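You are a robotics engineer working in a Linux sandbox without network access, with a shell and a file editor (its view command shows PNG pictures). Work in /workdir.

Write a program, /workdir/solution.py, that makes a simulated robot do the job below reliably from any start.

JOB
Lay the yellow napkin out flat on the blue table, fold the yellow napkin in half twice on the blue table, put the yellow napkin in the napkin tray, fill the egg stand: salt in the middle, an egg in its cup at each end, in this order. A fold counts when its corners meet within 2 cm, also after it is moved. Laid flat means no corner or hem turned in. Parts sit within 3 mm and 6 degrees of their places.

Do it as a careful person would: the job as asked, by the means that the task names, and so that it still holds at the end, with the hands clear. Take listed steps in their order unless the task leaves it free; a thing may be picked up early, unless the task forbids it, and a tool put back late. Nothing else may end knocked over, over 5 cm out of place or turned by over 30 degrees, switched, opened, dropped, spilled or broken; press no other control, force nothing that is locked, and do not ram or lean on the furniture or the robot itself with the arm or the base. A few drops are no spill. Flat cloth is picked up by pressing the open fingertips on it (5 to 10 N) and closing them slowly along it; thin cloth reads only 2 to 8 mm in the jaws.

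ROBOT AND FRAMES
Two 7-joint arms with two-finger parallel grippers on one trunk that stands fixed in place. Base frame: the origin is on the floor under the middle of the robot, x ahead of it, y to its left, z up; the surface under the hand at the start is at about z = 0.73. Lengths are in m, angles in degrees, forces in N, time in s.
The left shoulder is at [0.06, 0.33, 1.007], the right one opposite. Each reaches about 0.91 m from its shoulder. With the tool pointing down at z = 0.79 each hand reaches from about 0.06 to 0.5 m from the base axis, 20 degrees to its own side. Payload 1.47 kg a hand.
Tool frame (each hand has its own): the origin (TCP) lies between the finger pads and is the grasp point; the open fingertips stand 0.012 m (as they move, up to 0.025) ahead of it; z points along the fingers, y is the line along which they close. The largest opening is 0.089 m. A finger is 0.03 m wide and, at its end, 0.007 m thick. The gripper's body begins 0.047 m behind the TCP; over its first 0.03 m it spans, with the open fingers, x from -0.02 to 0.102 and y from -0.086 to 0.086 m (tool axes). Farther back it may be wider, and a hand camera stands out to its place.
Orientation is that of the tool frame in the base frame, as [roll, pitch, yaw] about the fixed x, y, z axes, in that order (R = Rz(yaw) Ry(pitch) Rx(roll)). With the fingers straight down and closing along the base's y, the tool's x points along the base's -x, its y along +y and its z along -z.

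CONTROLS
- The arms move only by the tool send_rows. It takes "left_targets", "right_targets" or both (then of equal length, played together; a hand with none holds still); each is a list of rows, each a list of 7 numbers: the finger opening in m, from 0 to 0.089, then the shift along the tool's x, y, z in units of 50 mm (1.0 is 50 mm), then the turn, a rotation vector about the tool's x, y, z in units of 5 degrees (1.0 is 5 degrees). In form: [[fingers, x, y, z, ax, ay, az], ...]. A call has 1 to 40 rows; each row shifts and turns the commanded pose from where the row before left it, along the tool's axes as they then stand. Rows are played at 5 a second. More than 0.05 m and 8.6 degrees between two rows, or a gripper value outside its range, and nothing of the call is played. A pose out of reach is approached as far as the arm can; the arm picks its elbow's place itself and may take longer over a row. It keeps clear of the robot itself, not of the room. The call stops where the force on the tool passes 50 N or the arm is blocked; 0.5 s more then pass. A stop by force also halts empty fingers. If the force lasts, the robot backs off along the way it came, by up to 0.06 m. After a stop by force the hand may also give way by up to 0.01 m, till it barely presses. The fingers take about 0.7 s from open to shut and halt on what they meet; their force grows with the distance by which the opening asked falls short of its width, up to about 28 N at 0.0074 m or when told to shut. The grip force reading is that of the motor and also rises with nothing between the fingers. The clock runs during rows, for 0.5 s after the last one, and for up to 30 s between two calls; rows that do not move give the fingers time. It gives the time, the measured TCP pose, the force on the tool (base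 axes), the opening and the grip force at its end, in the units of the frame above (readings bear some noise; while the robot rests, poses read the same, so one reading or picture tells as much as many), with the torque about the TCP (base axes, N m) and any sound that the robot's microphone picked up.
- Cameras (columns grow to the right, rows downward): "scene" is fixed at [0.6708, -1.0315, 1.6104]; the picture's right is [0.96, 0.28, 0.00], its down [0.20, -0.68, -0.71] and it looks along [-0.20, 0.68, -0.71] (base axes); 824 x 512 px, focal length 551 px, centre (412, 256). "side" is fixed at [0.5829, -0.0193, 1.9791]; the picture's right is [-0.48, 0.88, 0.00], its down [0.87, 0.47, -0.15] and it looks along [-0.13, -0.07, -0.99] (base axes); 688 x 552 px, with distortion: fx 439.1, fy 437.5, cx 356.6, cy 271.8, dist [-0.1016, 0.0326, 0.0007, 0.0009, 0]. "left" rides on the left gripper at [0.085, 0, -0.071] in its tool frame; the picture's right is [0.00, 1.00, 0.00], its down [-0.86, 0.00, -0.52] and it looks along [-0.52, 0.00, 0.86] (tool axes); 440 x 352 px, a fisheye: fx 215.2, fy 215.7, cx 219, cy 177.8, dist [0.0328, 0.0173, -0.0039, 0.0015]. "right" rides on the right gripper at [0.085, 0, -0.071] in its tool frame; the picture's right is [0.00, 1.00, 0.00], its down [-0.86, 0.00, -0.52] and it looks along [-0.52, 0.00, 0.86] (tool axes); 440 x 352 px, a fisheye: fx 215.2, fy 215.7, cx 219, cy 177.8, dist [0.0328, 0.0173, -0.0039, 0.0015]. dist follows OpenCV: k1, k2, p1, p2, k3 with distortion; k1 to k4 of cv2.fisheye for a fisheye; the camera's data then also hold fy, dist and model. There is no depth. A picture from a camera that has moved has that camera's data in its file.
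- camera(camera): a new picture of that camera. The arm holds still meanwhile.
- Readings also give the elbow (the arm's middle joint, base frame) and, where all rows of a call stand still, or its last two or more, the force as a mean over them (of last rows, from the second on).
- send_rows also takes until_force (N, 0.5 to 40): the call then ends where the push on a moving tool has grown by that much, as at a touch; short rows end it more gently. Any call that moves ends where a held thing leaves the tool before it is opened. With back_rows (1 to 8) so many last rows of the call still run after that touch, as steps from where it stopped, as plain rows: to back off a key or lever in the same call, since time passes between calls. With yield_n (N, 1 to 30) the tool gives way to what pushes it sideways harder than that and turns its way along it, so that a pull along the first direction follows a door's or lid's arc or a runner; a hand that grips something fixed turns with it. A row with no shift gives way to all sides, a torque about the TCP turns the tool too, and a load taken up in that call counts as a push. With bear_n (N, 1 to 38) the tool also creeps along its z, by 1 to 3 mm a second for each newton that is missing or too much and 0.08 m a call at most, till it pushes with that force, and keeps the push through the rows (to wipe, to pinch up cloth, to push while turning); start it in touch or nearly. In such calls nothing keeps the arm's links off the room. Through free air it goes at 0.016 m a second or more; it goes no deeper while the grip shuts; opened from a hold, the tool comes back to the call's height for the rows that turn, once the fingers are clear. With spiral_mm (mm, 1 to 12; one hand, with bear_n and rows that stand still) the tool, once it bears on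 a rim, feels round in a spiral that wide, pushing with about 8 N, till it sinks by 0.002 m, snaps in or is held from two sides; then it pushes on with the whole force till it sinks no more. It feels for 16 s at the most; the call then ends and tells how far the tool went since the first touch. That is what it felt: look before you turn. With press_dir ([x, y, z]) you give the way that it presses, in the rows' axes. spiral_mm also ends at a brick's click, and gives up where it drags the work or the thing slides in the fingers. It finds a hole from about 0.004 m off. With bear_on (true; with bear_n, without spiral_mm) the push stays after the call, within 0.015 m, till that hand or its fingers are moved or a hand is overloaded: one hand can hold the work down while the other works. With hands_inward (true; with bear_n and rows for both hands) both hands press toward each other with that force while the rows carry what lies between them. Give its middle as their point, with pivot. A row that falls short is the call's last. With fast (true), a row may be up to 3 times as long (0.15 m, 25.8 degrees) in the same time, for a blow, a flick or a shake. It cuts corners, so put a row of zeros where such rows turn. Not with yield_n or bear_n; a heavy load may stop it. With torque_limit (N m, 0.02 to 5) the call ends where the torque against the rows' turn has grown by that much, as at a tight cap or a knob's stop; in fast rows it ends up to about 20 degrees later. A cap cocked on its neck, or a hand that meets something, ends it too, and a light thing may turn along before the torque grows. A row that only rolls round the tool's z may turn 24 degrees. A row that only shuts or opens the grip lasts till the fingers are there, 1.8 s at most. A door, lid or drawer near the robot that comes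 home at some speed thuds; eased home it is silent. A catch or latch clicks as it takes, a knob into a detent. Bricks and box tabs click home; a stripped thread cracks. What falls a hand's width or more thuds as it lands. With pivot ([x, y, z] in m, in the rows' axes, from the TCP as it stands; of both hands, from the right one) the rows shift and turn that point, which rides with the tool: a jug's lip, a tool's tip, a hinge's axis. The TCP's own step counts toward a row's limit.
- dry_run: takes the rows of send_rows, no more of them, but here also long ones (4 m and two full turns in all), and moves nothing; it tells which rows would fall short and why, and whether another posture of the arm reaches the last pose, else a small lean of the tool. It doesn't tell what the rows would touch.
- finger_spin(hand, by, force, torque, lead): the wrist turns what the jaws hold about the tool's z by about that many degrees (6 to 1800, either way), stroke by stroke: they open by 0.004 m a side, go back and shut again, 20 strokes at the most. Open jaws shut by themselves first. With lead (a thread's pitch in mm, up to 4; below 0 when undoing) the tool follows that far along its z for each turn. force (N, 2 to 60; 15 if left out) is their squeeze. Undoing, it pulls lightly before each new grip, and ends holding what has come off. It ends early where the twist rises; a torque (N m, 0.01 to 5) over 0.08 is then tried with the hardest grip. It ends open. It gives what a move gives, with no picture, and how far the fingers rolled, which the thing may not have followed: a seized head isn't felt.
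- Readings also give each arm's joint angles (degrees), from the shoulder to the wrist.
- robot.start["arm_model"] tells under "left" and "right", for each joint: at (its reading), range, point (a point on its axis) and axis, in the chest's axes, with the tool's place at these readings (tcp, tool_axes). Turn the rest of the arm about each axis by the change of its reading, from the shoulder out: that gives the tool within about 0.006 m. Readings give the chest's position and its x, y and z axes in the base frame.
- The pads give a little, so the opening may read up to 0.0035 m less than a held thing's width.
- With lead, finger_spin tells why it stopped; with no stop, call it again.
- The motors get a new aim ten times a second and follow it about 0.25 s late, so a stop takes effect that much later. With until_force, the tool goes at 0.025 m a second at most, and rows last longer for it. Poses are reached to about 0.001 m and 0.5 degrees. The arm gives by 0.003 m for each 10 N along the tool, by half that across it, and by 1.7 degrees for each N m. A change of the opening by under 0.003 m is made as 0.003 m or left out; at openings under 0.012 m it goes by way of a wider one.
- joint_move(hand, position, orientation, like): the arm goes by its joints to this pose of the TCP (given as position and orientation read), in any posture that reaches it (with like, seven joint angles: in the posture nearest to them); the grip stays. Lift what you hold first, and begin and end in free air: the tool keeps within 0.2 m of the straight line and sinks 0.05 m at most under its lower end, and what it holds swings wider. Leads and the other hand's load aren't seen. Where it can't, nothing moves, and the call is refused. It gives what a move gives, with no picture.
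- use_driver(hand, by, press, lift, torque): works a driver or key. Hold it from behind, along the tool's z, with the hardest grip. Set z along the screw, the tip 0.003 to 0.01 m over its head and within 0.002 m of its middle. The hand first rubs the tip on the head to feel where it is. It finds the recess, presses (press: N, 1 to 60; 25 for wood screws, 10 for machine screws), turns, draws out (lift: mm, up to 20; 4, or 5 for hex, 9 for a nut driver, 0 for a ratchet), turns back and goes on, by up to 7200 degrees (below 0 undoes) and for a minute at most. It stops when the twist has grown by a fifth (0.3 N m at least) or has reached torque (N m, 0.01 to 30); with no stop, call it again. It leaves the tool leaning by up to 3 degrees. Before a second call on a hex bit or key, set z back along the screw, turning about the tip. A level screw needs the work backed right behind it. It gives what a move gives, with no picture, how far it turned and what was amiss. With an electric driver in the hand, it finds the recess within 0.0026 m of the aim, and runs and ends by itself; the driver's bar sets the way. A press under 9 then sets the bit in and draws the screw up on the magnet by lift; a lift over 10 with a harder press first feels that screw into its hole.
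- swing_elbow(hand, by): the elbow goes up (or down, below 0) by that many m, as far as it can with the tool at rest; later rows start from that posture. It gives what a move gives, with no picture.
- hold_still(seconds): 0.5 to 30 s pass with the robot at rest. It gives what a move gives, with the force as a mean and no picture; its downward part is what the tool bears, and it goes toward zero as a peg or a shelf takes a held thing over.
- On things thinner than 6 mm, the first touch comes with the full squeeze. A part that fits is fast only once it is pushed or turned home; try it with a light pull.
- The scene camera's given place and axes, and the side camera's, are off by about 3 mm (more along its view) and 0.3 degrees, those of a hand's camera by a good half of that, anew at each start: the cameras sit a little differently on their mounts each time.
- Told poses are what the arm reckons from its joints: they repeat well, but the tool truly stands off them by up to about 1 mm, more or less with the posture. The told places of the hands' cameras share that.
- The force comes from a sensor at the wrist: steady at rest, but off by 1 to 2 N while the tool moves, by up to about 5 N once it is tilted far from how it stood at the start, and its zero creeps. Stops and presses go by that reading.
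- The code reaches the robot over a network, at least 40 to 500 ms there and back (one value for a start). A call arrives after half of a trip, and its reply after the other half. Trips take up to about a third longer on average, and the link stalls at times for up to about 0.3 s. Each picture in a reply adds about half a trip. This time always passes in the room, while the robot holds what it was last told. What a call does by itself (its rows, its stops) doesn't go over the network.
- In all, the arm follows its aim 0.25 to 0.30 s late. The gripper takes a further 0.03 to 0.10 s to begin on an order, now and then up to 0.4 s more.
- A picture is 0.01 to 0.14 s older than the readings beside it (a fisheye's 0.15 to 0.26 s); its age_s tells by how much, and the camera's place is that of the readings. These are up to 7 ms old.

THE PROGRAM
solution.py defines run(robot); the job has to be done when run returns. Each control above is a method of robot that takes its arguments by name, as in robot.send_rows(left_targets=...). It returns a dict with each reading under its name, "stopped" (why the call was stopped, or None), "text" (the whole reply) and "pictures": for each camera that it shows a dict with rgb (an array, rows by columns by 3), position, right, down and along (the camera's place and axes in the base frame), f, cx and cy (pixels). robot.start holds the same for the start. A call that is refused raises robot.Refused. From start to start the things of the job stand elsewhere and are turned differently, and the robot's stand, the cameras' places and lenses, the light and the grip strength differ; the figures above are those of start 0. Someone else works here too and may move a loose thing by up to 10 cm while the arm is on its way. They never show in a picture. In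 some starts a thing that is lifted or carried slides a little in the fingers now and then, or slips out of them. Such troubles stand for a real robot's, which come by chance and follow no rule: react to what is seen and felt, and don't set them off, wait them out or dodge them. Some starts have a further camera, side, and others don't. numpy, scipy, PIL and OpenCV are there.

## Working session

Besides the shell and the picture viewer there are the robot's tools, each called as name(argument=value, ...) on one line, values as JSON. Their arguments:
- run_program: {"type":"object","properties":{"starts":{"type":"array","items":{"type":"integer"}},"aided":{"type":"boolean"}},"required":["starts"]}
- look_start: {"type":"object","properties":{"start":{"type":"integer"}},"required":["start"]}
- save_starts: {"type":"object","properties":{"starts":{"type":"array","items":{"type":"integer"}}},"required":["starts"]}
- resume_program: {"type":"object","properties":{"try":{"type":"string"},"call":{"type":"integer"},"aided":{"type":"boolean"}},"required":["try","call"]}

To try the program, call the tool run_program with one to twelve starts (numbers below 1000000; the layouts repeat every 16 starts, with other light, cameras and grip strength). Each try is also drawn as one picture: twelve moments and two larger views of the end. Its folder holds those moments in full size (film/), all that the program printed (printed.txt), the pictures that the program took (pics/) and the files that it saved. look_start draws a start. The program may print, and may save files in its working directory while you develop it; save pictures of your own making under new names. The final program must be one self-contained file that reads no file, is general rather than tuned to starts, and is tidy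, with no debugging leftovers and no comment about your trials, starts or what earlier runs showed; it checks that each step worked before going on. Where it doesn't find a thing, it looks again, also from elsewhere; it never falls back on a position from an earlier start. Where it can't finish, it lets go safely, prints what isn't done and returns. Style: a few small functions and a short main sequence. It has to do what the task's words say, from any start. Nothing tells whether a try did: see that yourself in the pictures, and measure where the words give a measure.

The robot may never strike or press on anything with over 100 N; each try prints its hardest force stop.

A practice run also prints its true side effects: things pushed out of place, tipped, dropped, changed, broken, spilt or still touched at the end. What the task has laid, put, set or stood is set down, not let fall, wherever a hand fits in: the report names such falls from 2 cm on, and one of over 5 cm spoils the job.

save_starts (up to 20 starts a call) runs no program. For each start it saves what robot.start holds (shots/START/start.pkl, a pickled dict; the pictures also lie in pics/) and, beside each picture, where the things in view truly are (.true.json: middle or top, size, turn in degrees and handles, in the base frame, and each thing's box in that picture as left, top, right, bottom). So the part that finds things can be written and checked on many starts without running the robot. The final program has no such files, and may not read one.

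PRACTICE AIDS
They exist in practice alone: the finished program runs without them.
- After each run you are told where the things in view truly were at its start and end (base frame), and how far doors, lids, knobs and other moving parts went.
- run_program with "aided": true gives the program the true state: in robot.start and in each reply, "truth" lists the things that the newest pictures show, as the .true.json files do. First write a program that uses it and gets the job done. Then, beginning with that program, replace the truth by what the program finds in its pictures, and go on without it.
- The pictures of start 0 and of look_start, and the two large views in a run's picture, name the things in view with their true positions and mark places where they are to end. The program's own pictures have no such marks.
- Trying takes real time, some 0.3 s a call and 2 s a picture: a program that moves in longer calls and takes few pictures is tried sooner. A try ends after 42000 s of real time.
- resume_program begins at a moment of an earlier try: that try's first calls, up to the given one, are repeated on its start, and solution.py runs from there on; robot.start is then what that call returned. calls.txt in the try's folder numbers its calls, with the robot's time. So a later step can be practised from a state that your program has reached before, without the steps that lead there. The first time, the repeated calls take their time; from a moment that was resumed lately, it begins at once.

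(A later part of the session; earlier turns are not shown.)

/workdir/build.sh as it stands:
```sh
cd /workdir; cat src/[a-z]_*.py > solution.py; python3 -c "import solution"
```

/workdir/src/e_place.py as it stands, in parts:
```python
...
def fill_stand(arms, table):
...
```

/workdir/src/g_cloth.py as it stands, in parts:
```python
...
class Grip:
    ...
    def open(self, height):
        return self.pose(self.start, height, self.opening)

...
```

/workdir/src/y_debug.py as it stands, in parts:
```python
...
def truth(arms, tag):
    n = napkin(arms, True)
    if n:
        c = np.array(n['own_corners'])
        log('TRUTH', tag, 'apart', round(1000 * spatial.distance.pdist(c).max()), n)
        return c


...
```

```bash
cd /workdir; cat src/d_things.py
```

```text
# ---------------------------------------------------------------- finding the rigid things

BLOCKS = {'tray': (0.245, 0.245, 0.028), 'stand': (0.192, 0.068, 0.02), 'holder': (0.128, 0.056, 0.02)}
PROFILES = {                                              # (radius, height) from the foot up
    'cup': [(0.018, 0), (0.018, 0.008), (0.009, 0.014), (0.009, 0.019), (0.019, 0.026), (0.0235, 0.035), (0.025, 0.047)],
    'salt': [(0.014, 0), (0.0155, 0.002), (0.0155, 0.048), (0.011, 0.052), (0.011, 0.061)],
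    'egg': [(0.021 * np.sin(t) * (1 + 0.1 * np.cos(t)), 0.028 * (1 - np.cos(t))) for t in np.linspace(0, np.pi, 21)]}
RADIUS = {'cup': 0.025, 'egg': 0.021, 'salt': 0.0155}
WIDEST = {'cup': 0.047, 'egg': 0.028, 'salt': 0.049}      # height of the outline that is seen from above
WAIST = {'cup': 0.045, 'egg': 0.025, 'salt': 0.038}       # where the pads take a thing
LYING_TILT = {'cup': 80, 'egg': 92, 'salt': 90}
SEATS = {('holder', 'egg'): TABLE + 0.004, ('stand', 'salt'): TABLE + 0.0105,
         ('stand', 'cup'): TABLE + 0.0105, ('stand', 'egg'): TABLE + 0.035}
CIRCLE = np.array([heading(a) for a in range(0, 360, 4)])


def box(centre, size, yaw):
    a, b = heading(yaw) * size[0] / 2, heading(yaw + 90) * size[1] / 2
    return np.asarray(centre[:2]) + np.array([a + b, b - a, -a - b, a - b])


BODIES = {**{kind: np.array([at(r * way, z) for r, z in rings for way in CIRCLE[::3]]) for kind, rings in PROFILES.items()},
          **{kind: np.array([at(p, z) for p in box((0, 0), size, 0) for z in (0, size[2])]) for kind, size in BLOCKS.items()}}


def height(kind):
    return BODIES[kind][:, 2].max()


class Thing:
    """A thing's kind and the place of its waist. A lying thing's yaw is the way in which its top lies."""

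    def __init__(self, kind, xy, yaw=0.0, foot=TABLE, lying=False):
        self.kind, self.xy, self.yaw, self.foot, self.lying = kind, np.array(xy, float), yaw, foot, lying

    def axes(self):
        return turn(UP, self.yaw) @ turn((0, 1, 0), LYING_TILT[self.kind] if self.lying else 0)

    def waist(self):
        return at(self.xy, self.foot + (RADIUS[self.kind] if self.lying else WAIST.get(self.kind, 0)))

    def body(self):
        return (BODIES[self.kind] - UP * WAIST.get(self.kind, 0)) @ self.axes().T + self.waist()

    def top(self):
        return self.foot + (2 * RADIUS[self.kind] if self.lying else height(self.kind))

    def gap(self, points):
        """Distance of points on the table from this thing."""
        if self.kind in BLOCKS:
            return gap(box(self.xy, BLOCKS[self.kind], self.yaw), points)
        if self.lying:
            middle = self.xy + heading(self.yaw) * (height(self.kind) / 2 - WAIST[self.kind])
            return gap(box(middle, (height(self.kind), 2 * RADIUS[self.kind]), self.yaw), points)
        return np.linalg.norm(points - self.xy, axis=-1) - RADIUS[self.kind]


def gap(polygon, points):
    """Distance of points from a convex counterclockwise polygon; below 0 inside it."""
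    edges = np.roll(polygon, -1, 0) - polygon
    offsets = np.asarray(points)[..., None, :] - polygon
    share = np.clip((offsets * edges).sum(-1) / (edges ** 2).sum(-1), 0, 1)
    distance = np.linalg.norm(offsets - share[..., None] * edges, axis=-1).min(-1)
    return np.where((cross(edges, offsets) > 0).all(-1), -distance, distance)


def ramp(value, low, high):
    return np.clip((value - low) / (high - low), 0, 1)


def likeness(view, kind):
    """How much each place in the view has this kind's colour, from 0 to 1."""
    red, yellow, light = view.red, view.yellow, view.light
    brown = ramp(red, 0.1, 0.35) * ramp(yellow - 1.35 * red, 0.25, 0.05)
    pale = ramp(light, -0.55, -0.25) * ramp(red, 0.38, 0.28) * ramp(yellow, 0.45, 0.33)

    def with_gloss(blue):
        shine = cv2.morphologyEx(light, cv2.MORPH_TOPHAT, disc(5))
        return np.maximum(blue, ramp(shine, 0.15, 0.35) * ramp(red, 0.3, 0.2) * cv2.dilate(blue, disc(7)))
    return {'tray': lambda: brown * ramp(light, -1.6, -1.1) * ramp(yellow - red, -0.15, 0),
            'stand': lambda: brown * ramp(light, -0.1, -0.45),
            'egg': lambda: ramp(red, 0.2, 0.36) * ramp(yellow - red, 0.22, 0.1) * ramp(light, -0.65, -0.35),
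            'holder': lambda: ramp(yellow, 0.04, 0.17) * ramp(light, -1.1, -0.8) * ramp(yellow - red, 0.25, 0.15),
            'salt': lambda: pale * ramp(red + yellow, 0.05, 0.2),
            'cup': lambda: with_gloss(ramp(-yellow, 0.03, 0.2) * ramp(light, -2.2, -1.7) * ramp(light, 0.1, -0.2))}[kind]()


def spot(view, colour, kind, allowed):
    """How well a patch of this colour has the kind's size and shape at best, and the thing at that place in the view."""
    shrink = lambda image: cv2.resize(image.astype(np.float32), None, fx=0.25, fy=0.25, interpolation=cv2.INTER_AREA)
    xy, colour, allowed = shrink(view.xy), shrink(colour), shrink(allowed) > 0.5
    half = int(max(BLOCKS.get(kind, [0.05])) * 0.71 / (4 * view.cell)) + 4
    offsets = 4 * view.cell * (np.moveaxis(np.indices((2 * half + 1,) * 2), 0, -1) - half)
    choices = []
    for yaw in range(0, {'tray': 90, 'stand': 180, 'holder': 180}.get(kind, 1), 5):
        distance = Thing(kind, (0, 0), yaw).gap(offsets)
        inside, around = distance < 0, (distance > 0.006) & (distance < 0.016)
        score = allowed * cv2.filter2D(colour, -1, inside / inside.sum() - 0.6 * around / around.sum(), borderType=cv2.BORDER_CONSTANT)
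        choices.append((score.max(), Thing(kind, xy.reshape(-1, 2)[score.argmax()], yaw)))
    return best(choices)


def climb(merit, start, steps):
    """The highest merit near these values, and the values that give it."""
    count = len(start)
    result = optimize.minimize(lambda v: -merit(start + v * steps), np.zeros(count), method='Nelder-Mead', options=dict(
        initial_simplex=np.r_[np.zeros((1, count)), np.eye(count)] - 0.25, xatol=0.03, fatol=1e-3))
    return -result.fun, start + result.x * steps


def normals(ring):
    along = np.roll(ring, -1, 0) - np.roll(ring, 1, 0)
    return along[:, ::-1] * [1, -1] / np.linalg.norm(along, axis=1, keepdims=True)


def refine(view, colour, thing):
    """The thing shifted and turned till its silhouette lies on the colour's border, with the contrast there."""
    def placed(pose):
        return Thing(thing.kind, pose[:2], pose[2], thing.foot, thing.lying)

    def contrast(pose):
        ring = resample(view.silhouette(placed(pose).body()), 120)
        steps = normals(ring) * depth * np.array([0.3, 0.65, 1])[:, None, None]
        return np.mean(view.sample(colour, ring - steps) - view.sample(colour, ring + steps))
    pose = np.r_[thing.xy, thing.yaw]
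    for depth in (0.009, 0.003):
        merit, pose = climb(contrast, pose, depth * np.array([0.5, 0.5, 400]))
    return merit, placed(pose)


def settle(view, colour, rough, others):
    """Turns a place in the view into one on the table, or in a hole of the holder or the stand."""
    def standing_on(foot):
        shift = (view.lens[:2] - rough.xy) * (foot + 0.6 * height(rough.kind) - view.z) / (view.lens[2] - view.z)
        return Thing(rough.kind, rough.xy + shift, rough.yaw, foot)
    seats = [(hole, SEATS[block.kind, rough.kind]) for block in others if (block.kind, rough.kind) in SEATS for hole in holes(block)]
    foot = next((foot for hole, foot in seats if np.linalg.norm(standing_on(foot).xy - hole) < 0.018), TABLE)
    return refine(view, colour, standing_on(foot))[1]


def holes(block):
    return [block.xy + offset * heading(block.yaw % 180) for offset in {'holder': (-0.037, 0.037), 'stand': (0, -0.064, 0.064)}[block.kind]]


def find(view, kinds, allowed, known=()):
    """Finds these kinds one after the other, each in what the earlier ones leave unexplained."""
    found = list(known)
    napkin = morph(napkin_mask(view), cv2.MORPH_DILATE, 3)
    for kind in kinds:
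        colour = likeness(view, kind) * ~napkin
        rest = colour.copy()
        for other in found:
            if (other.kind, kind) not in SEATS and not ({kind, other.kind} == {'egg', 'cup'} and other.foot > TABLE):
                rest[view.covered(view.silhouette(other.body()), 0.003)] = 0
        match, thing = spot(view, rest, kind, allowed)
        if match > (0.2 if kind == 'stand' else 0.3):
            found.append(settle(view, rest if kind == 'salt' else colour, thing, found))
    return found[len(known):]


def colour_planes(view):
    return np.stack([2 * view.red, 2 * view.yellow, view.light])


def fit_outline(view, ring, pose):
    """Lays a closed outline onto the view's edges; gives how much of it lies on them, and its x, y and yaw."""
    ring, outward = ring @ [1, 1j], normals(ring) @ [1, 1j]
    grid = np.mgrid[-1:1:13j, -1:1:13j, -1:1:7j].reshape(3, -1).T
    for blur, reach, swing in ((0.002, 0.014, 45), (0.001, 0.004, 12), (0.0007, 0.0015, 4)):
        size = blur / view.cell
        slopes = sum(way * size * ndimage.gaussian_filter(colour_planes(view), (0, size, size), order) for way, order in ((1, (0, 1, 0)), (1j, (0, 0, 1))))
        slopes *= ~morph(view.light < -3.5, cv2.MORPH_DILATE, round(3 * size) + 3)
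        poses = pose + grid * (reach, reach, swing)
        spin = np.exp(1j * np.radians(poses[:, 2:]))
        cells = np.round(((poses[:, :2] - view.origin) @ [[1], [1j]] + spin * ring) / view.cell)
        across = (slopes[:, cells.real.astype(int), cells.imag.astype(int)] / (spin * outward)).real
        merit = np.tanh(np.linalg.norm(across, axis=0) / 0.14).mean(1)
        pose = poses[merit.argmax()]
    return merit.max(), pose


def fit_circle(pic, xy, z, radius):
    """How clearly a level circle shows near this place, and its centre."""
    view = Overhead(pic, xy, 0.06, z, 0.0005)
    merit, pose = fit_outline(view, radius * CIRCLE, np.r_[xy, 0])
    rings = (radius + np.arange(-0.004, 0.003, 0.0005))[:, None, None] * CIRCLE
    sharpness = lambda centre: sum((np.diff(view.sample(plane, centre + rings).mean(1)) ** 2).sum() for plane in colour_planes(view))
    return merit, climb(sharpness, pose[:2], 0.0015)[1]


def fit_from_above(pic, rough, floor):
    """The thing fitted closely, standing where it was seen or lying on this floor, with the merit of the fit."""
    kind, lowered = rough.kind, height(rough.kind) / 2 - WAIST[rough.kind]
    merit, centre = fit_circle(pic, rough.xy, rough.foot + WIDEST[kind], RADIUS[kind])
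    choices = [(merit + 0.06, Thing(kind, centre, foot=rough.foot))]
    view = Overhead(pic, rough.xy, 0.06, floor + RADIUS[kind] + 0.002, 0.0005)
    side = np.array(PROFILES[kind])[:, ::-1] - (height(kind) / 2, 0)
    for yaw in range(0, 360, 90):
        merit, pose = fit_outline(view, resample(np.r_[side * (1, -1), side[::-1]], 90), np.r_[rough.xy, yaw])
        choices.append((merit, Thing(kind, pose[:2] - lowered * heading(pose[2]), pose[2], floor, lying=True)))
    return best(choices)


def table_edges(pic):
    """The x of the table's front edge and the y of its left edge."""
    view = Overhead(pic, (0.5, 0.1), np.array([0.35, 0.5]), cell=0.002)
    blue = morph((np.abs(view.red + view.yellow) < 0.16) & (view.light > -0.8), cv2.MORPH_OPEN, 7)
    blue |= morph(napkin_mask(view), cv2.MORPH_DILATE, 1)
    labels, count = ndimage.label(blue)
    if count == 0:
        raise Failed('the blue table is not in view')
    table = labels == np.bincount(labels[blue]).argmax()
    front = np.percentile(table.argmax(0)[table.any(0)], 40)
    left = np.percentile((table.shape[1] - 1 - table[:, ::-1].argmax(1))[table.any(1)], 80)
    return view.origin + view.cell * np.array([front + 3, left])
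```

```bash
cd /workdir; cat src/e_place.py
```

```text
# ---------------------------------------------------------------- the table and what stands on it

SMALL = ['stand', 'holder', 'egg', 'egg', 'cup', 'cup', 'salt']
CLEAR = 0.865                                             # TCP height that passes over everything


def eye(xy, height, yaw):
    """The pose from which a hand's camera sees a place clear of its own fingers."""
    return at(xy + heading(yaw) * (0.085 - 0.27 * height), TABLE + height - 0.071), down(yaw), OPEN


class Table:
    """The table's front and left edges, and the rigid things on it."""

    def __init__(self, arms):
        arms.travel({h: ((0.33, 0.27 * SIDE[h], 1.08), down(0), OPEN) for h in HANDS})
        self.front, self.left = table_edges(arms.picture('left'))
        self.things = []
        self.survey(arms, {'left': SMALL, 'right': ['tray']})

    def spot(self, from_front, from_left):
        return np.array([self.front + from_front, self.left - from_left])

    def all(self, kind):
        return [t for t in self.things if t.kind == kind]

    def one(self, kind):
        return self.all(kind)[0]

    def on_top(self, xy):
        return (xy[..., 0] > self.front - 0.005) & (xy[..., 0] < self.front + 0.55) & (np.abs(self.left - 0.51 - xy[..., 1]) < 0.5)

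    def survey(self, arms, wanted):
        """Finds the kinds wanted of each hand's camera, from further places if need be."""
        middles = {'left': self.spot(0.18, 0.23), 'right': self.spot(0.23, 0.76)}
        for shift, yaw in (((0, 0), 0), ((0.02, 0), 90), ((-0.04, 0.08), 45), ((0.04, 0.14), 135)):
            arms.travel({h: eye(middles[h] + np.multiply(shift, (1, -SIDE[h])), 0.4, yaw * SIDE[h]) for h in wanted})
            for hand, kinds in wanted.items():
                view = Overhead(arms.picture(hand), middles[hand], 0.34)
                self.things = [t for t in self.things if t.kind not in kinds]
                self.things += find(view, kinds, self.on_top(view.xy), self.things)
            wanted = {h: kinds for h, kinds in wanted.items() if any(len(self.all(k)) < kinds.count(k) for k in kinds)}
            if not wanted:
                return
        raise Failed('not everything was found on the table')

    def room(self, xy, skip=None):
        """Free table around these places."""
        return np.min([t.gap(xy) for t in self.things if t is not skip], 0)

    def leeway(self, points, skip=()):
        """How near these points in space come to the things, or to the cabinet at the table's left end."""
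        beside = lambda t: np.abs(t.gap(points[:, :2]) + 0.003) - 0.003 if t.kind == 'tray' else t.gap(points[:, :2])
        gaps = [np.maximum(beside(t), points[:, 2] - t.top()) for t in self.things if t not in skip]
        return np.min([*gaps, np.maximum(self.left - points[:, 1], points[:, 2] - 0.9)])

    def floor(self, xy, margin, skip=()):
        """The height of what lies under these places, or within the margin of them."""
        return np.max([np.where(t.gap(xy) < margin, t.top(), TABLE) for t in self.things if t not in skip], 0)


class Patch:
    """A square of table for the napkin, with its own axes: away from the robot, and to the left."""

    def __init__(self, centre, yaw):
        self.centre, self.yaw = np.asarray(centre), yaw
        self.away, self.left = heading(yaw), heading(yaw + 90)
        self.corners = box(centre, (CLOTH, CLOTH), yaw)

    def point(self, away, left):
        return self.centre + away * self.away + left * self.left


def choose_patch(table):
    """The best place for the open napkin between the things that have to stay."""
    centres = table.spot(0, 0) + np.mgrid[0.175:0.28:0.01, -0.58:-0.36:0.005].reshape(2, -1).T
    fixed = np.concatenate([resample(box(t.xy, BLOCKS[t.kind], t.yaw), 40) for t in table.things if t.kind in BLOCKS])
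    loose = np.array([t.xy for t in table.things if t.kind not in BLOCKS])
    choices = []
    for yaw in range(-16, 17, 4):
        outside = lambda points: np.abs((points - centres[:, None]) @ np.c_[heading(yaw), heading(yaw + 90)]).max(-1) - CLOTH / 2
        depth = box((0, 0), (CLOTH, CLOTH), yaw)[:, 0].max()
        room, edge = outside(fixed).min(1), centres[:, 0] - depth - table.front
        merit = (np.minimum(room, 0.02) + 0.2 * np.minimum(room, 0.05) + np.minimum(edge, 0.02) - 0.0002 * abs(yaw)
                 - 0.002 * (outside(loose) < 0.06).sum(1) - 0.15 * np.maximum(0, centres[:, 0] + depth - 0.68))
        choices.append((merit.max(), Patch(centres[merit.argmax()], yaw)))
    return best(choices)[1]


# ---------------------------------------------------------------- moving cups, eggs and salt

DEPTH = {'cup': 0.009, 'egg': 0.018, 'salt': 0.017}       # of a thing's waist ahead of the TCP
SQUEEZE = 0.006
RIMS = {'salt': (TABLE + 0.02, 0.0165), 'cup': (TABLE + 0.02, 0.019), 'egg': (TABLE + 0.0575, 0.025)}     # of what takes each
PROBES = np.array([(0, 0, 0), (1.6, 0, 0), (-1.6, 0, 0), (0, 1.4, 0), (0, -1.4, 0), (3.2, 0, 0), (-3.2, 0, 0)]) / 1000


def rise(arms):
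    return {'left': (at(arms.position('left'), max(CLEAR, arms.position('left')[2])),)}


def look_down(arms, xy, yaw=180):
    """A picture from the left camera, right above this place."""
    p = at(xy + 0.085 * heading(yaw), CLEAR)
    arms.travel(rise(arms), {'left': (p, reaching('left', p, yaw), 0.02)}, {})
    return arms.picture('left')


def find_rim(arms, table, kind, index, yaw=180):
    """The middle of the hole or cup in the stand that is to take this kind; looks for the stand anew if it is not there."""
    for attempt in range(3):
        stand = table.one('stand')
        hole = holes(stand)[index]
        merit, centre = fit_circle(look_down(arms, hole, yaw), hole, *RIMS[kind])
        log('rim', kind, index, merit, (centre - hole) * 1000)
        if merit > 0.68:
            stand.xy += centre - hole
            return centre
        table.survey(arms, {'left': SMALL})
    raise Failed(f'the place for the {kind} in the egg stand is not to be seen')


def calibrate(arms, table):
    """Finds how the left camera sits on its mount: its error turns with the hand, the stand does not."""
    first, second = (find_rim(arms, table, 'salt', 0, yaw) for yaw in (90, 270))
    if np.linalg.norm(second - first) < 0.014:
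        arms.lens_offset['left'] += down(90).T @ at(second - first, 0) / 2
    log('lens', arms.lens_offset['left'] * 1000)


def locate(arms, table, thing):
    """Fits a thing closely from right above it, following it if it has moved; False if it is not seen."""
    others = [t for t in table.things if t is not thing]
    for attempt in range(4):
        aim, pic = thing.xy, look_down(arms, thing.xy)
        view = Overhead(pic, aim, 0.2, thing.waist()[2])
        rough = find(view, [thing.kind], table.on_top(view.xy) & (np.linalg.norm(view.xy - aim, axis=-1) < 0.15), others)
        if not rough:
            return False
        merit, found = fit_from_above(pic, rough[0], table.floor(rough[0].xy, 0, [t for t in table.things if t.kind in RADIUS]))
        note_things(arms, view, [found], merit)
        vars(thing).update(vars(found))
        if np.linalg.norm(thing.xy - aim) < 0.009:
            return merit > 0.5
    return False


def still_there(arms, thing):
    view = Overhead(arms.picture('left'), thing.xy, 0.09, thing.waist()[2])
    contrast, seen = refine(view, likeness(view, thing.kind), thing)
    log('still', contrast, (seen.xy - thing.xy) * 1000)
    return contrast > 0.15 and np.linalg.norm(seen.xy - thing.xy) < 0.008


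def grasp_pose(thing, yaw, lean=0):
    """The left hand's pose for a thing, leaning over its top by so much if it lies."""
    axes = reaching('left', thing.waist() + UP * 0.02, yaw) @ turn((0, 1, 0), -lean)
    return thing.waist() + axes @ (0.006 * (lean > 0 and thing.kind == 'egg'), 0, -DEPTH[thing.kind]), axes


def grasp_yaw(table, thing, skip=None):
    """The yaw at which the left hand has the most room at a thing."""
    beneath = [t for t in table.things if t is skip or t.gap(thing.xy) < 0]

    def merit(yaw):
        p, axes = grasp_pose(thing, yaw)
        return min(0.02, table.leeway(hand_points(p, axes, 2 * RADIUS[thing.kind] + 0.022), beneath)) - 0.05 * abs(axes[2, 1]) - 2e-5 * abs(yaw - 135)
    return max([yaw for yaw in thing.yaw % 180 + np.array([0, 180]) if yaw < 325] if thing.lying else range(30, 271, 15), key=merit)


class Hold:
    """A thing in the left hand, and the hand's pose in that thing's own axes."""

    def __init__(self, arms, thing):
        hand = arms.axes('left')
        offset = hand.T @ (arms.position('left') - thing.waist()) * (1, 0, 1)
        self.arms, self.thing, self.axes = arms, thing, thing.axes().T @ hand
        self.offset, self.body = self.axes @ offset, (thing.body() - thing.waist()) @ hand - offset

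    def pose(self, goal):
        return goal.waist() + goal.axes() @ self.offset, goal.axes() @ self.axes

    def firm(self):
        return abs(self.arms.width('left') - 2 * RADIUS[self.thing.kind]) < SQUEEZE - 0.0017


def release(arms, thing):
    """Lets a thing slide out of the fingers before they open wide and rise."""
    arms.move({'left': (None, None, arms.width('left') + 0.003), 'rows': 2}, {'rows': 4},
              {'left': (None, None, 2 * RADIUS[thing.kind] + 0.015)}, {'rows': 2},
              {'left': (arms.position('left') + UP * 0.03,), 'step': 0.015}, rise(arms))


def hover(arms, thing, p, axes):
    arms.move({'left': (at(p, CLEAR), axes)},
              {'left': (at(p, max(0.82, thing.top() + 0.035)), None, 2 * RADIUS[thing.kind] + 0.022)}, {'rows': 2})


def grasp(arms, thing, p, axes):
    """Comes down round a thing and takes it; None if the fingers meet something on the way or do not hold it."""
    arms.move({'left': (p, axes)}, {'rows': 1}, step=0.005, until_force=6)
    if arms.position('left')[2] < p[2] + (0.02 if thing.lying else 0.005):
        arms.move({'left': (None, None, 2 * RADIUS[thing.kind] - SQUEEZE)})
        hold = Hold(arms, thing)
        log('picked', thing.kind, arms.width('left'), arms.state['left_grasp_force'], arms.position('left') - p)
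        if hold.firm():
            return hold
    release(arms, thing)


def pick(arms, table, thing, lean=0):
    """Looks closely and takes a thing; None if that fails."""
    for attempt in range(3):
        if not locate(arms, table, thing):
            return None
        yaw = (thing.yaw + 180) % 360 if lean and thing.lying else grasp_yaw(table, thing)
        pose = grasp_pose(thing, yaw, lean * thing.lying)
        hover(arms, thing, *pose)
        if still_there(arms, thing):
            thing.yaw = thing.yaw if thing.lying else yaw
            return grasp(arms, thing, *pose)


def carry(arms, table, hold, goal):
    """Takes what is held to just above the goal, no higher than the things on the way demand."""
    start, end = (pack('left', *pose, arms.grip['left']) for pose in ((arms.position('left'), arms.axes('left')), hold.pose(goal)))
    poses = [unpack(v) for v in np.linspace(start, end, 6 + int(np.linalg.norm((end - start)[:3]) / 0.02))]
    bodies = [np.r_[p + hold.body @ axes.T, hand_points(p, axes, opening)] for p, axes, opening in poses]
    lifts = [(table.floor(body[:, :2], 0.012, [hold.thing]) + 0.008 - body[:, 2]).max() for body in bodies]
    lifts = ndimage.maximum_filter1d(np.maximum(lifts, 0.008), 3)
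    arms.move(*({'left': (p + UP * lift, axes)} for (p, axes, _), lift in zip(poses, lifts)), step=0.025)


def lower(arms, hold, goal, shift):
    """Lowers what is held till it touches; gives how high above the goal that was."""
    p, axes = hold.pose(goal)
    p = p + axes @ shift
    arms.move({'left': (at(p, arms.position('left')[2] + 0.003 * shift.any()), axes)}, {'rows': 1})
    arms.move({'left': (p - UP * 0.012,)}, step=0.0025, until_force=3)
    log('lower', goal.kind, shift * 1000, (arms.position('left') - p) * 1000, arms.width('left'))
    return arms.position('left')[2] - p[2]


def put(arms, table, hold, goal):
    """Sets down what is held. If it does not go into its hole, after some feeling about, it is set aside instead."""
    snug = goal.foot > TABLE and goal.kind != 'egg'
    slack, high = 0.005 if snug else 0.018, np.inf
    carry(arms, table, hold, goal)
    for shift in PROBES if snug else PROBES[:1]:
        if hold.firm() and high > slack:
            high = lower(arms, hold, goal, shift)
    held = hold.firm()
    if held and goal.foot > TABLE and not -0.006 < high < slack:
        put(arms, table, hold, spare_place(table, hold.thing))
        return False
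    if held:
        vars(hold.thing).update(vars(goal))
    release(arms, goal)
    return held


def free_spot(table, merit):
    """The place on the table that the left hand reaches with the most merit."""
    grid = np.mgrid[table.front + 0.04:0.68:0.01, table.left - 0.55:table.left - 0.06:0.01].reshape(2, -1).T
    return grid[np.argmax(merit(grid) + in_reach('left', np.c_[grid, np.full(len(grid), 0.78)], down(0)))]


def spare_place(table, thing, patch=None):
    """Somewhere to leave a thing as it is: a standing egg in its holder, the rest on free table outside the patch."""
    if thing.kind == 'egg' and not thing.lying:
        hole = max(holes(table.one('holder')), key=lambda xy: min(t.gap(xy) for t in table.all('egg') if t is not thing))
        place = Thing('egg', hole, foot=SEATS['holder', 'egg'])
    else:
        def merit(xy):
            room = np.minimum(table.room(xy, thing), gap(patch.corners, xy) - 0.03 if patch else 1)
            return np.minimum(room, 0.06) - 0.01 * np.linalg.norm(xy - thing.xy, axis=1)
        place = Thing(thing.kind, free_spot(table, merit), thing.yaw, lying=thing.lying)
    if not place.lying:
        place.yaw = grasp_yaw(table, place, thing)
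    return place


def clear_patch(arms, table, patch):
    """Sets aside what stands in the napkin's way."""
    for attempt in range(10):
        thing = next((t for t in table.things if t.kind in RADIUS and t.foot == TABLE and gap(patch.corners, t.xy) < 0.06), None)
        if thing is None:
            return
        hold = pick(arms, table, thing)
        if hold:
            put(arms, table, hold, spare_place(table, thing, patch))
        table.survey(arms, {'left': SMALL})
    raise Failed('the table is not clear for the napkin')


def bench(table, thing):
    """A place with room for the hand to lean both ways over a thing that lies with its top away from the robot."""
    def merit(xy):
        room = np.min([table.room(xy + (x, y), thing) for x in np.linspace(-0.1, 0.1, 5) for y in (-0.04, 0, 0.04)], 0)
        reached = in_reach('left', np.c_[xy + (0.01, 0), np.full(len(xy), 0.77)], down(180) @ turn((0, 1, 0), -30))
        room = np.minimum(room, xy[:, 0] - table.front - 0.04)
        return np.minimum(room, 0.04) - 0.02 * np.linalg.norm(xy - thing.xy, axis=1) + reached * (xy[:, 1] < table.left - 0.11)
    return free_spot(table, merit)


def take_upright(arms, table, thing):
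    """Takes a thing so that it can be set upright. One that lies is laid on free table and taken with a leaning hand."""
    hold = pick(arms, table, thing)
    if hold and thing.lying:
        hold = put(arms, table, hold, Thing(thing.kind, bench(table, thing), lying=True)) and pick(arms, table, thing, lean=30)
        if hold and thing.kind != 'egg':
            hold = put(arms, table, hold, Thing(thing.kind, thing.xy)) and pick(arms, table, thing)
    return hold


def sits(arms, kind, rim):
    """Whether a thing of this kind shows at this place in the stand, and whether it sits squarely there."""
    pic, z = look_down(arms, rim), SEATS['stand', kind] + WIDEST[kind]
    view = Overhead(pic, rim, 0.04, z)
    merit, centre = fit_circle(pic, rim, z, RADIUS[kind])
    there = view.sample(likeness(view, kind), rim + 0.7 * RADIUS[kind] * CIRCLE).mean() > 0.35
    log('sits', kind, there, merit, (centre - rim) * 1000, seated(arms))
    return there, there and merit > 0.8 and np.linalg.norm(centre - rim) < 0.003


def lift_out(arms, table, egg):
    """Takes a leaning egg from its cup, with the fingertips above the rim, and leaves it on free table."""
    p, axes = grasp_pose(egg, egg.yaw)
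    hover(arms, egg, p, axes)
    hold = grasp(arms, egg, p + UP * 0.0075, axes)
    if not hold:
        raise Failed('an egg leans in its cup')
    put(arms, table, hold, Thing('egg', bench(table, egg), egg.yaw))


def seat(arms, table, kind, index):
    """Brings a thing of this kind to its place in the stand and looks at whether it sits there."""
    rim, stand = find_rim(arms, table, kind, index), table.one('stand')
    choose = max if index == 2 else min
    thing = choose(table.all(kind), key=lambda t: np.linalg.norm(t.xy - holes(stand)[1]))
    hold = take_upright(arms, table, thing)
    if not hold:
        return False
    put(arms, table, hold, Thing(kind, rim, stand.yaw % 180 - 90 * thing.lying, SEATS['stand', kind]))
    there, square = sits(arms, kind, rim)
    if there:
        vars(thing).update(vars(Thing(kind, rim, stand.yaw % 180 + 90, SEATS['stand', kind])))
    if there and not square and kind == 'egg':
        lift_out(arms, table, thing)
    return square


def fill_stand(arms, table):
    arms.travel({'right': aside('right', (0, table.left - 0.4))})
    table.survey(arms, {'left': SMALL})
    for kind, index in (('salt', 0), ('cup', 1), ('cup', 2), ('egg', 1), ('egg', 2)):
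        for attempt in range(5):
            done = seat(arms, table, kind, index)
            log('SEAT', kind, index, done, seated(arms))
            if done:
                break
            table.survey(arms, {'left': [kind] * SMALL.count(kind)})
        else:
            raise Failed(f'the {kind} is not in its place in the egg stand')
```

```bash
cd /workdir
for r in 010 014 031; do ls -d runs/${r}_* | head -12 | while read d; do echo -n "$d $(tail -1 $d/calls.txt | cut -c1-30) | "; done; echo; done; ls -la --time-style=full-iso runs | head -5; ls -la --time-style=full-iso runs/010_start0 | head -20
```

```text
runs/010_start0 106 243.3 s camera | runs/010_start1 141 283.5 s camera | runs/010_start11 106 231.9 s camera | runs/010_start14 135 269.9 s camera | runs/010_start17 104 199.3 s camera | runs/010_start21 145 268.3 s camera | runs/010_start23 106 203.4 s camera | runs/010_start3 136 256.6 s camera | runs/010_start4 110 226.0 s camera | runs/010_start5 116 232.0 s camera | runs/010_start6 118 247.3 s camera | runs/010_start9 96 187.6 s camera | 
runs/014_start0 229 361.8 s camera | runs/014_start1 182 295.6 s camera | runs/014_start10 151 239.5 s camera | runs/014_start12 77 121.0 s camera | runs/014_start14 177 288.1 s camera | runs/014_start2 194 312.4 s camera | runs/014_start3 176 278.6 s camera | runs/014_start4 107 185.3 s camera | runs/014_start5 168 266.0 s camera | runs/014_start7 147 238.1 s camera | runs/014_start8 99 153.5 s camera | runs/014_start9 199 305.1 s camera | 
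runs/031_start32 193 339.0 s camera | runs/031_start33 239 319.4 s camera | runs/031_start34 232 354.1 s camera | runs/031_start35 227 120.6 s dry_run | runs/031_start36 143 208.8 s camera | runs/031_start37 235 349.9 s camera | runs/031_start38 260 411.2 s camera | runs/031_start39 234 339.6 s camera | runs/031_start41 236 297.7 s camera | runs/031_start42 5173 1731.1 s dry_run | runs/031_start46 235 347.1 s camera | runs/031_start47 318 483.8 s camera | 
total 460
drwxr-xr-x 115 agent agent 4096 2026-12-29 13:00:37.961338422 +0000 .
drwxr-xr-x  11 agent agent 4096 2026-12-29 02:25:42.415049250 +0000 ..
drwxr-xr-x   2 agent agent 4096 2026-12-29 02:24:58.387051227 +0000 002_start0
drwxr-xr-x   2 agent agent 4096 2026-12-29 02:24:58.383051228 +0000 003_start0
total 2716
drwxr-xr-x   2 agent agent    4096 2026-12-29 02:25:24.251050066 +0000 .
drwxr-xr-x 115 agent agent    4096 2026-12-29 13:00:37.961338422 +0000 ..
-rw-r--r--   1 agent agent    2082 1970-01-01 00:00:00.000000000 +0000 calls.txt
-rw-r--r--   1 agent agent 1765584 1970-01-01 00:00:00.000000000 +0000 film.png
-rw-r--r--   1 agent agent    3194 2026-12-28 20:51:43.950163294 +0000 log.txt
-rw-r--r--   1 agent agent       0 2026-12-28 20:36:39.848495114 +0000 printed.txt
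-rw-r--r--   1 agent agent   61040 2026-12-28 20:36:39.170640227 +0000 solution.py
-rw-r--r--   1 agent agent  134357 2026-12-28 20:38:04.756495114 +0000 thing_01.png
-rw-r--r--   1 agent agent  129780 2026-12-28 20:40:06.132495114 +0000 thing_02.png
-rw-r--r--   1 agent agent  132135 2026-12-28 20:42:39.392495114 +0000 thing_03.png
-rw-r--r--   1 agent agent  131170 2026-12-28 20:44:36.732495114 +0000 thing_04.png
-rw-r--r--   1 agent agent  132139 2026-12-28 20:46:34.180495114 +0000 thing_05.png
-rw-r--r--   1 agent agent  127035 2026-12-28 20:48:28.476495114 +0000 thing_06.png
-rw-r--r--   1 agent agent  127282 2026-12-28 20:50:16.400495114 +0000 thing_07.png
```

```bash
cd /workdir; python3 - <<'EOF'
s=open('src/z_main.py').read()
s=s.replace("""                break
    except""","""                break
        if arms.state['time'] < 330:
            fill_stand(arms, table)
            truth(arms, 'end')
    except""")
open('src/z_main.py','w').write(s)
EOF
sh build.sh; G='FLAT|HALF|QUARTER|TRAY|Error|line' timeout 500 python3 dev/t_flow.py 0 | tail
```

```text
== layout 0 2.7 s
  33.2 FLAT
  56.2 HALF True
  93.6 QUARTER True
 118.2 IN TRAY -0.039
 126.4     rim, stand = find_rim(arms, table, kind, index), table.one('stand')                  ~~~~~~~~^^^^^^^^^^^^^^^^^^^^^^^^^^   File "/workdir/solution.py", line 620, in find_rim     raise Failed
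```

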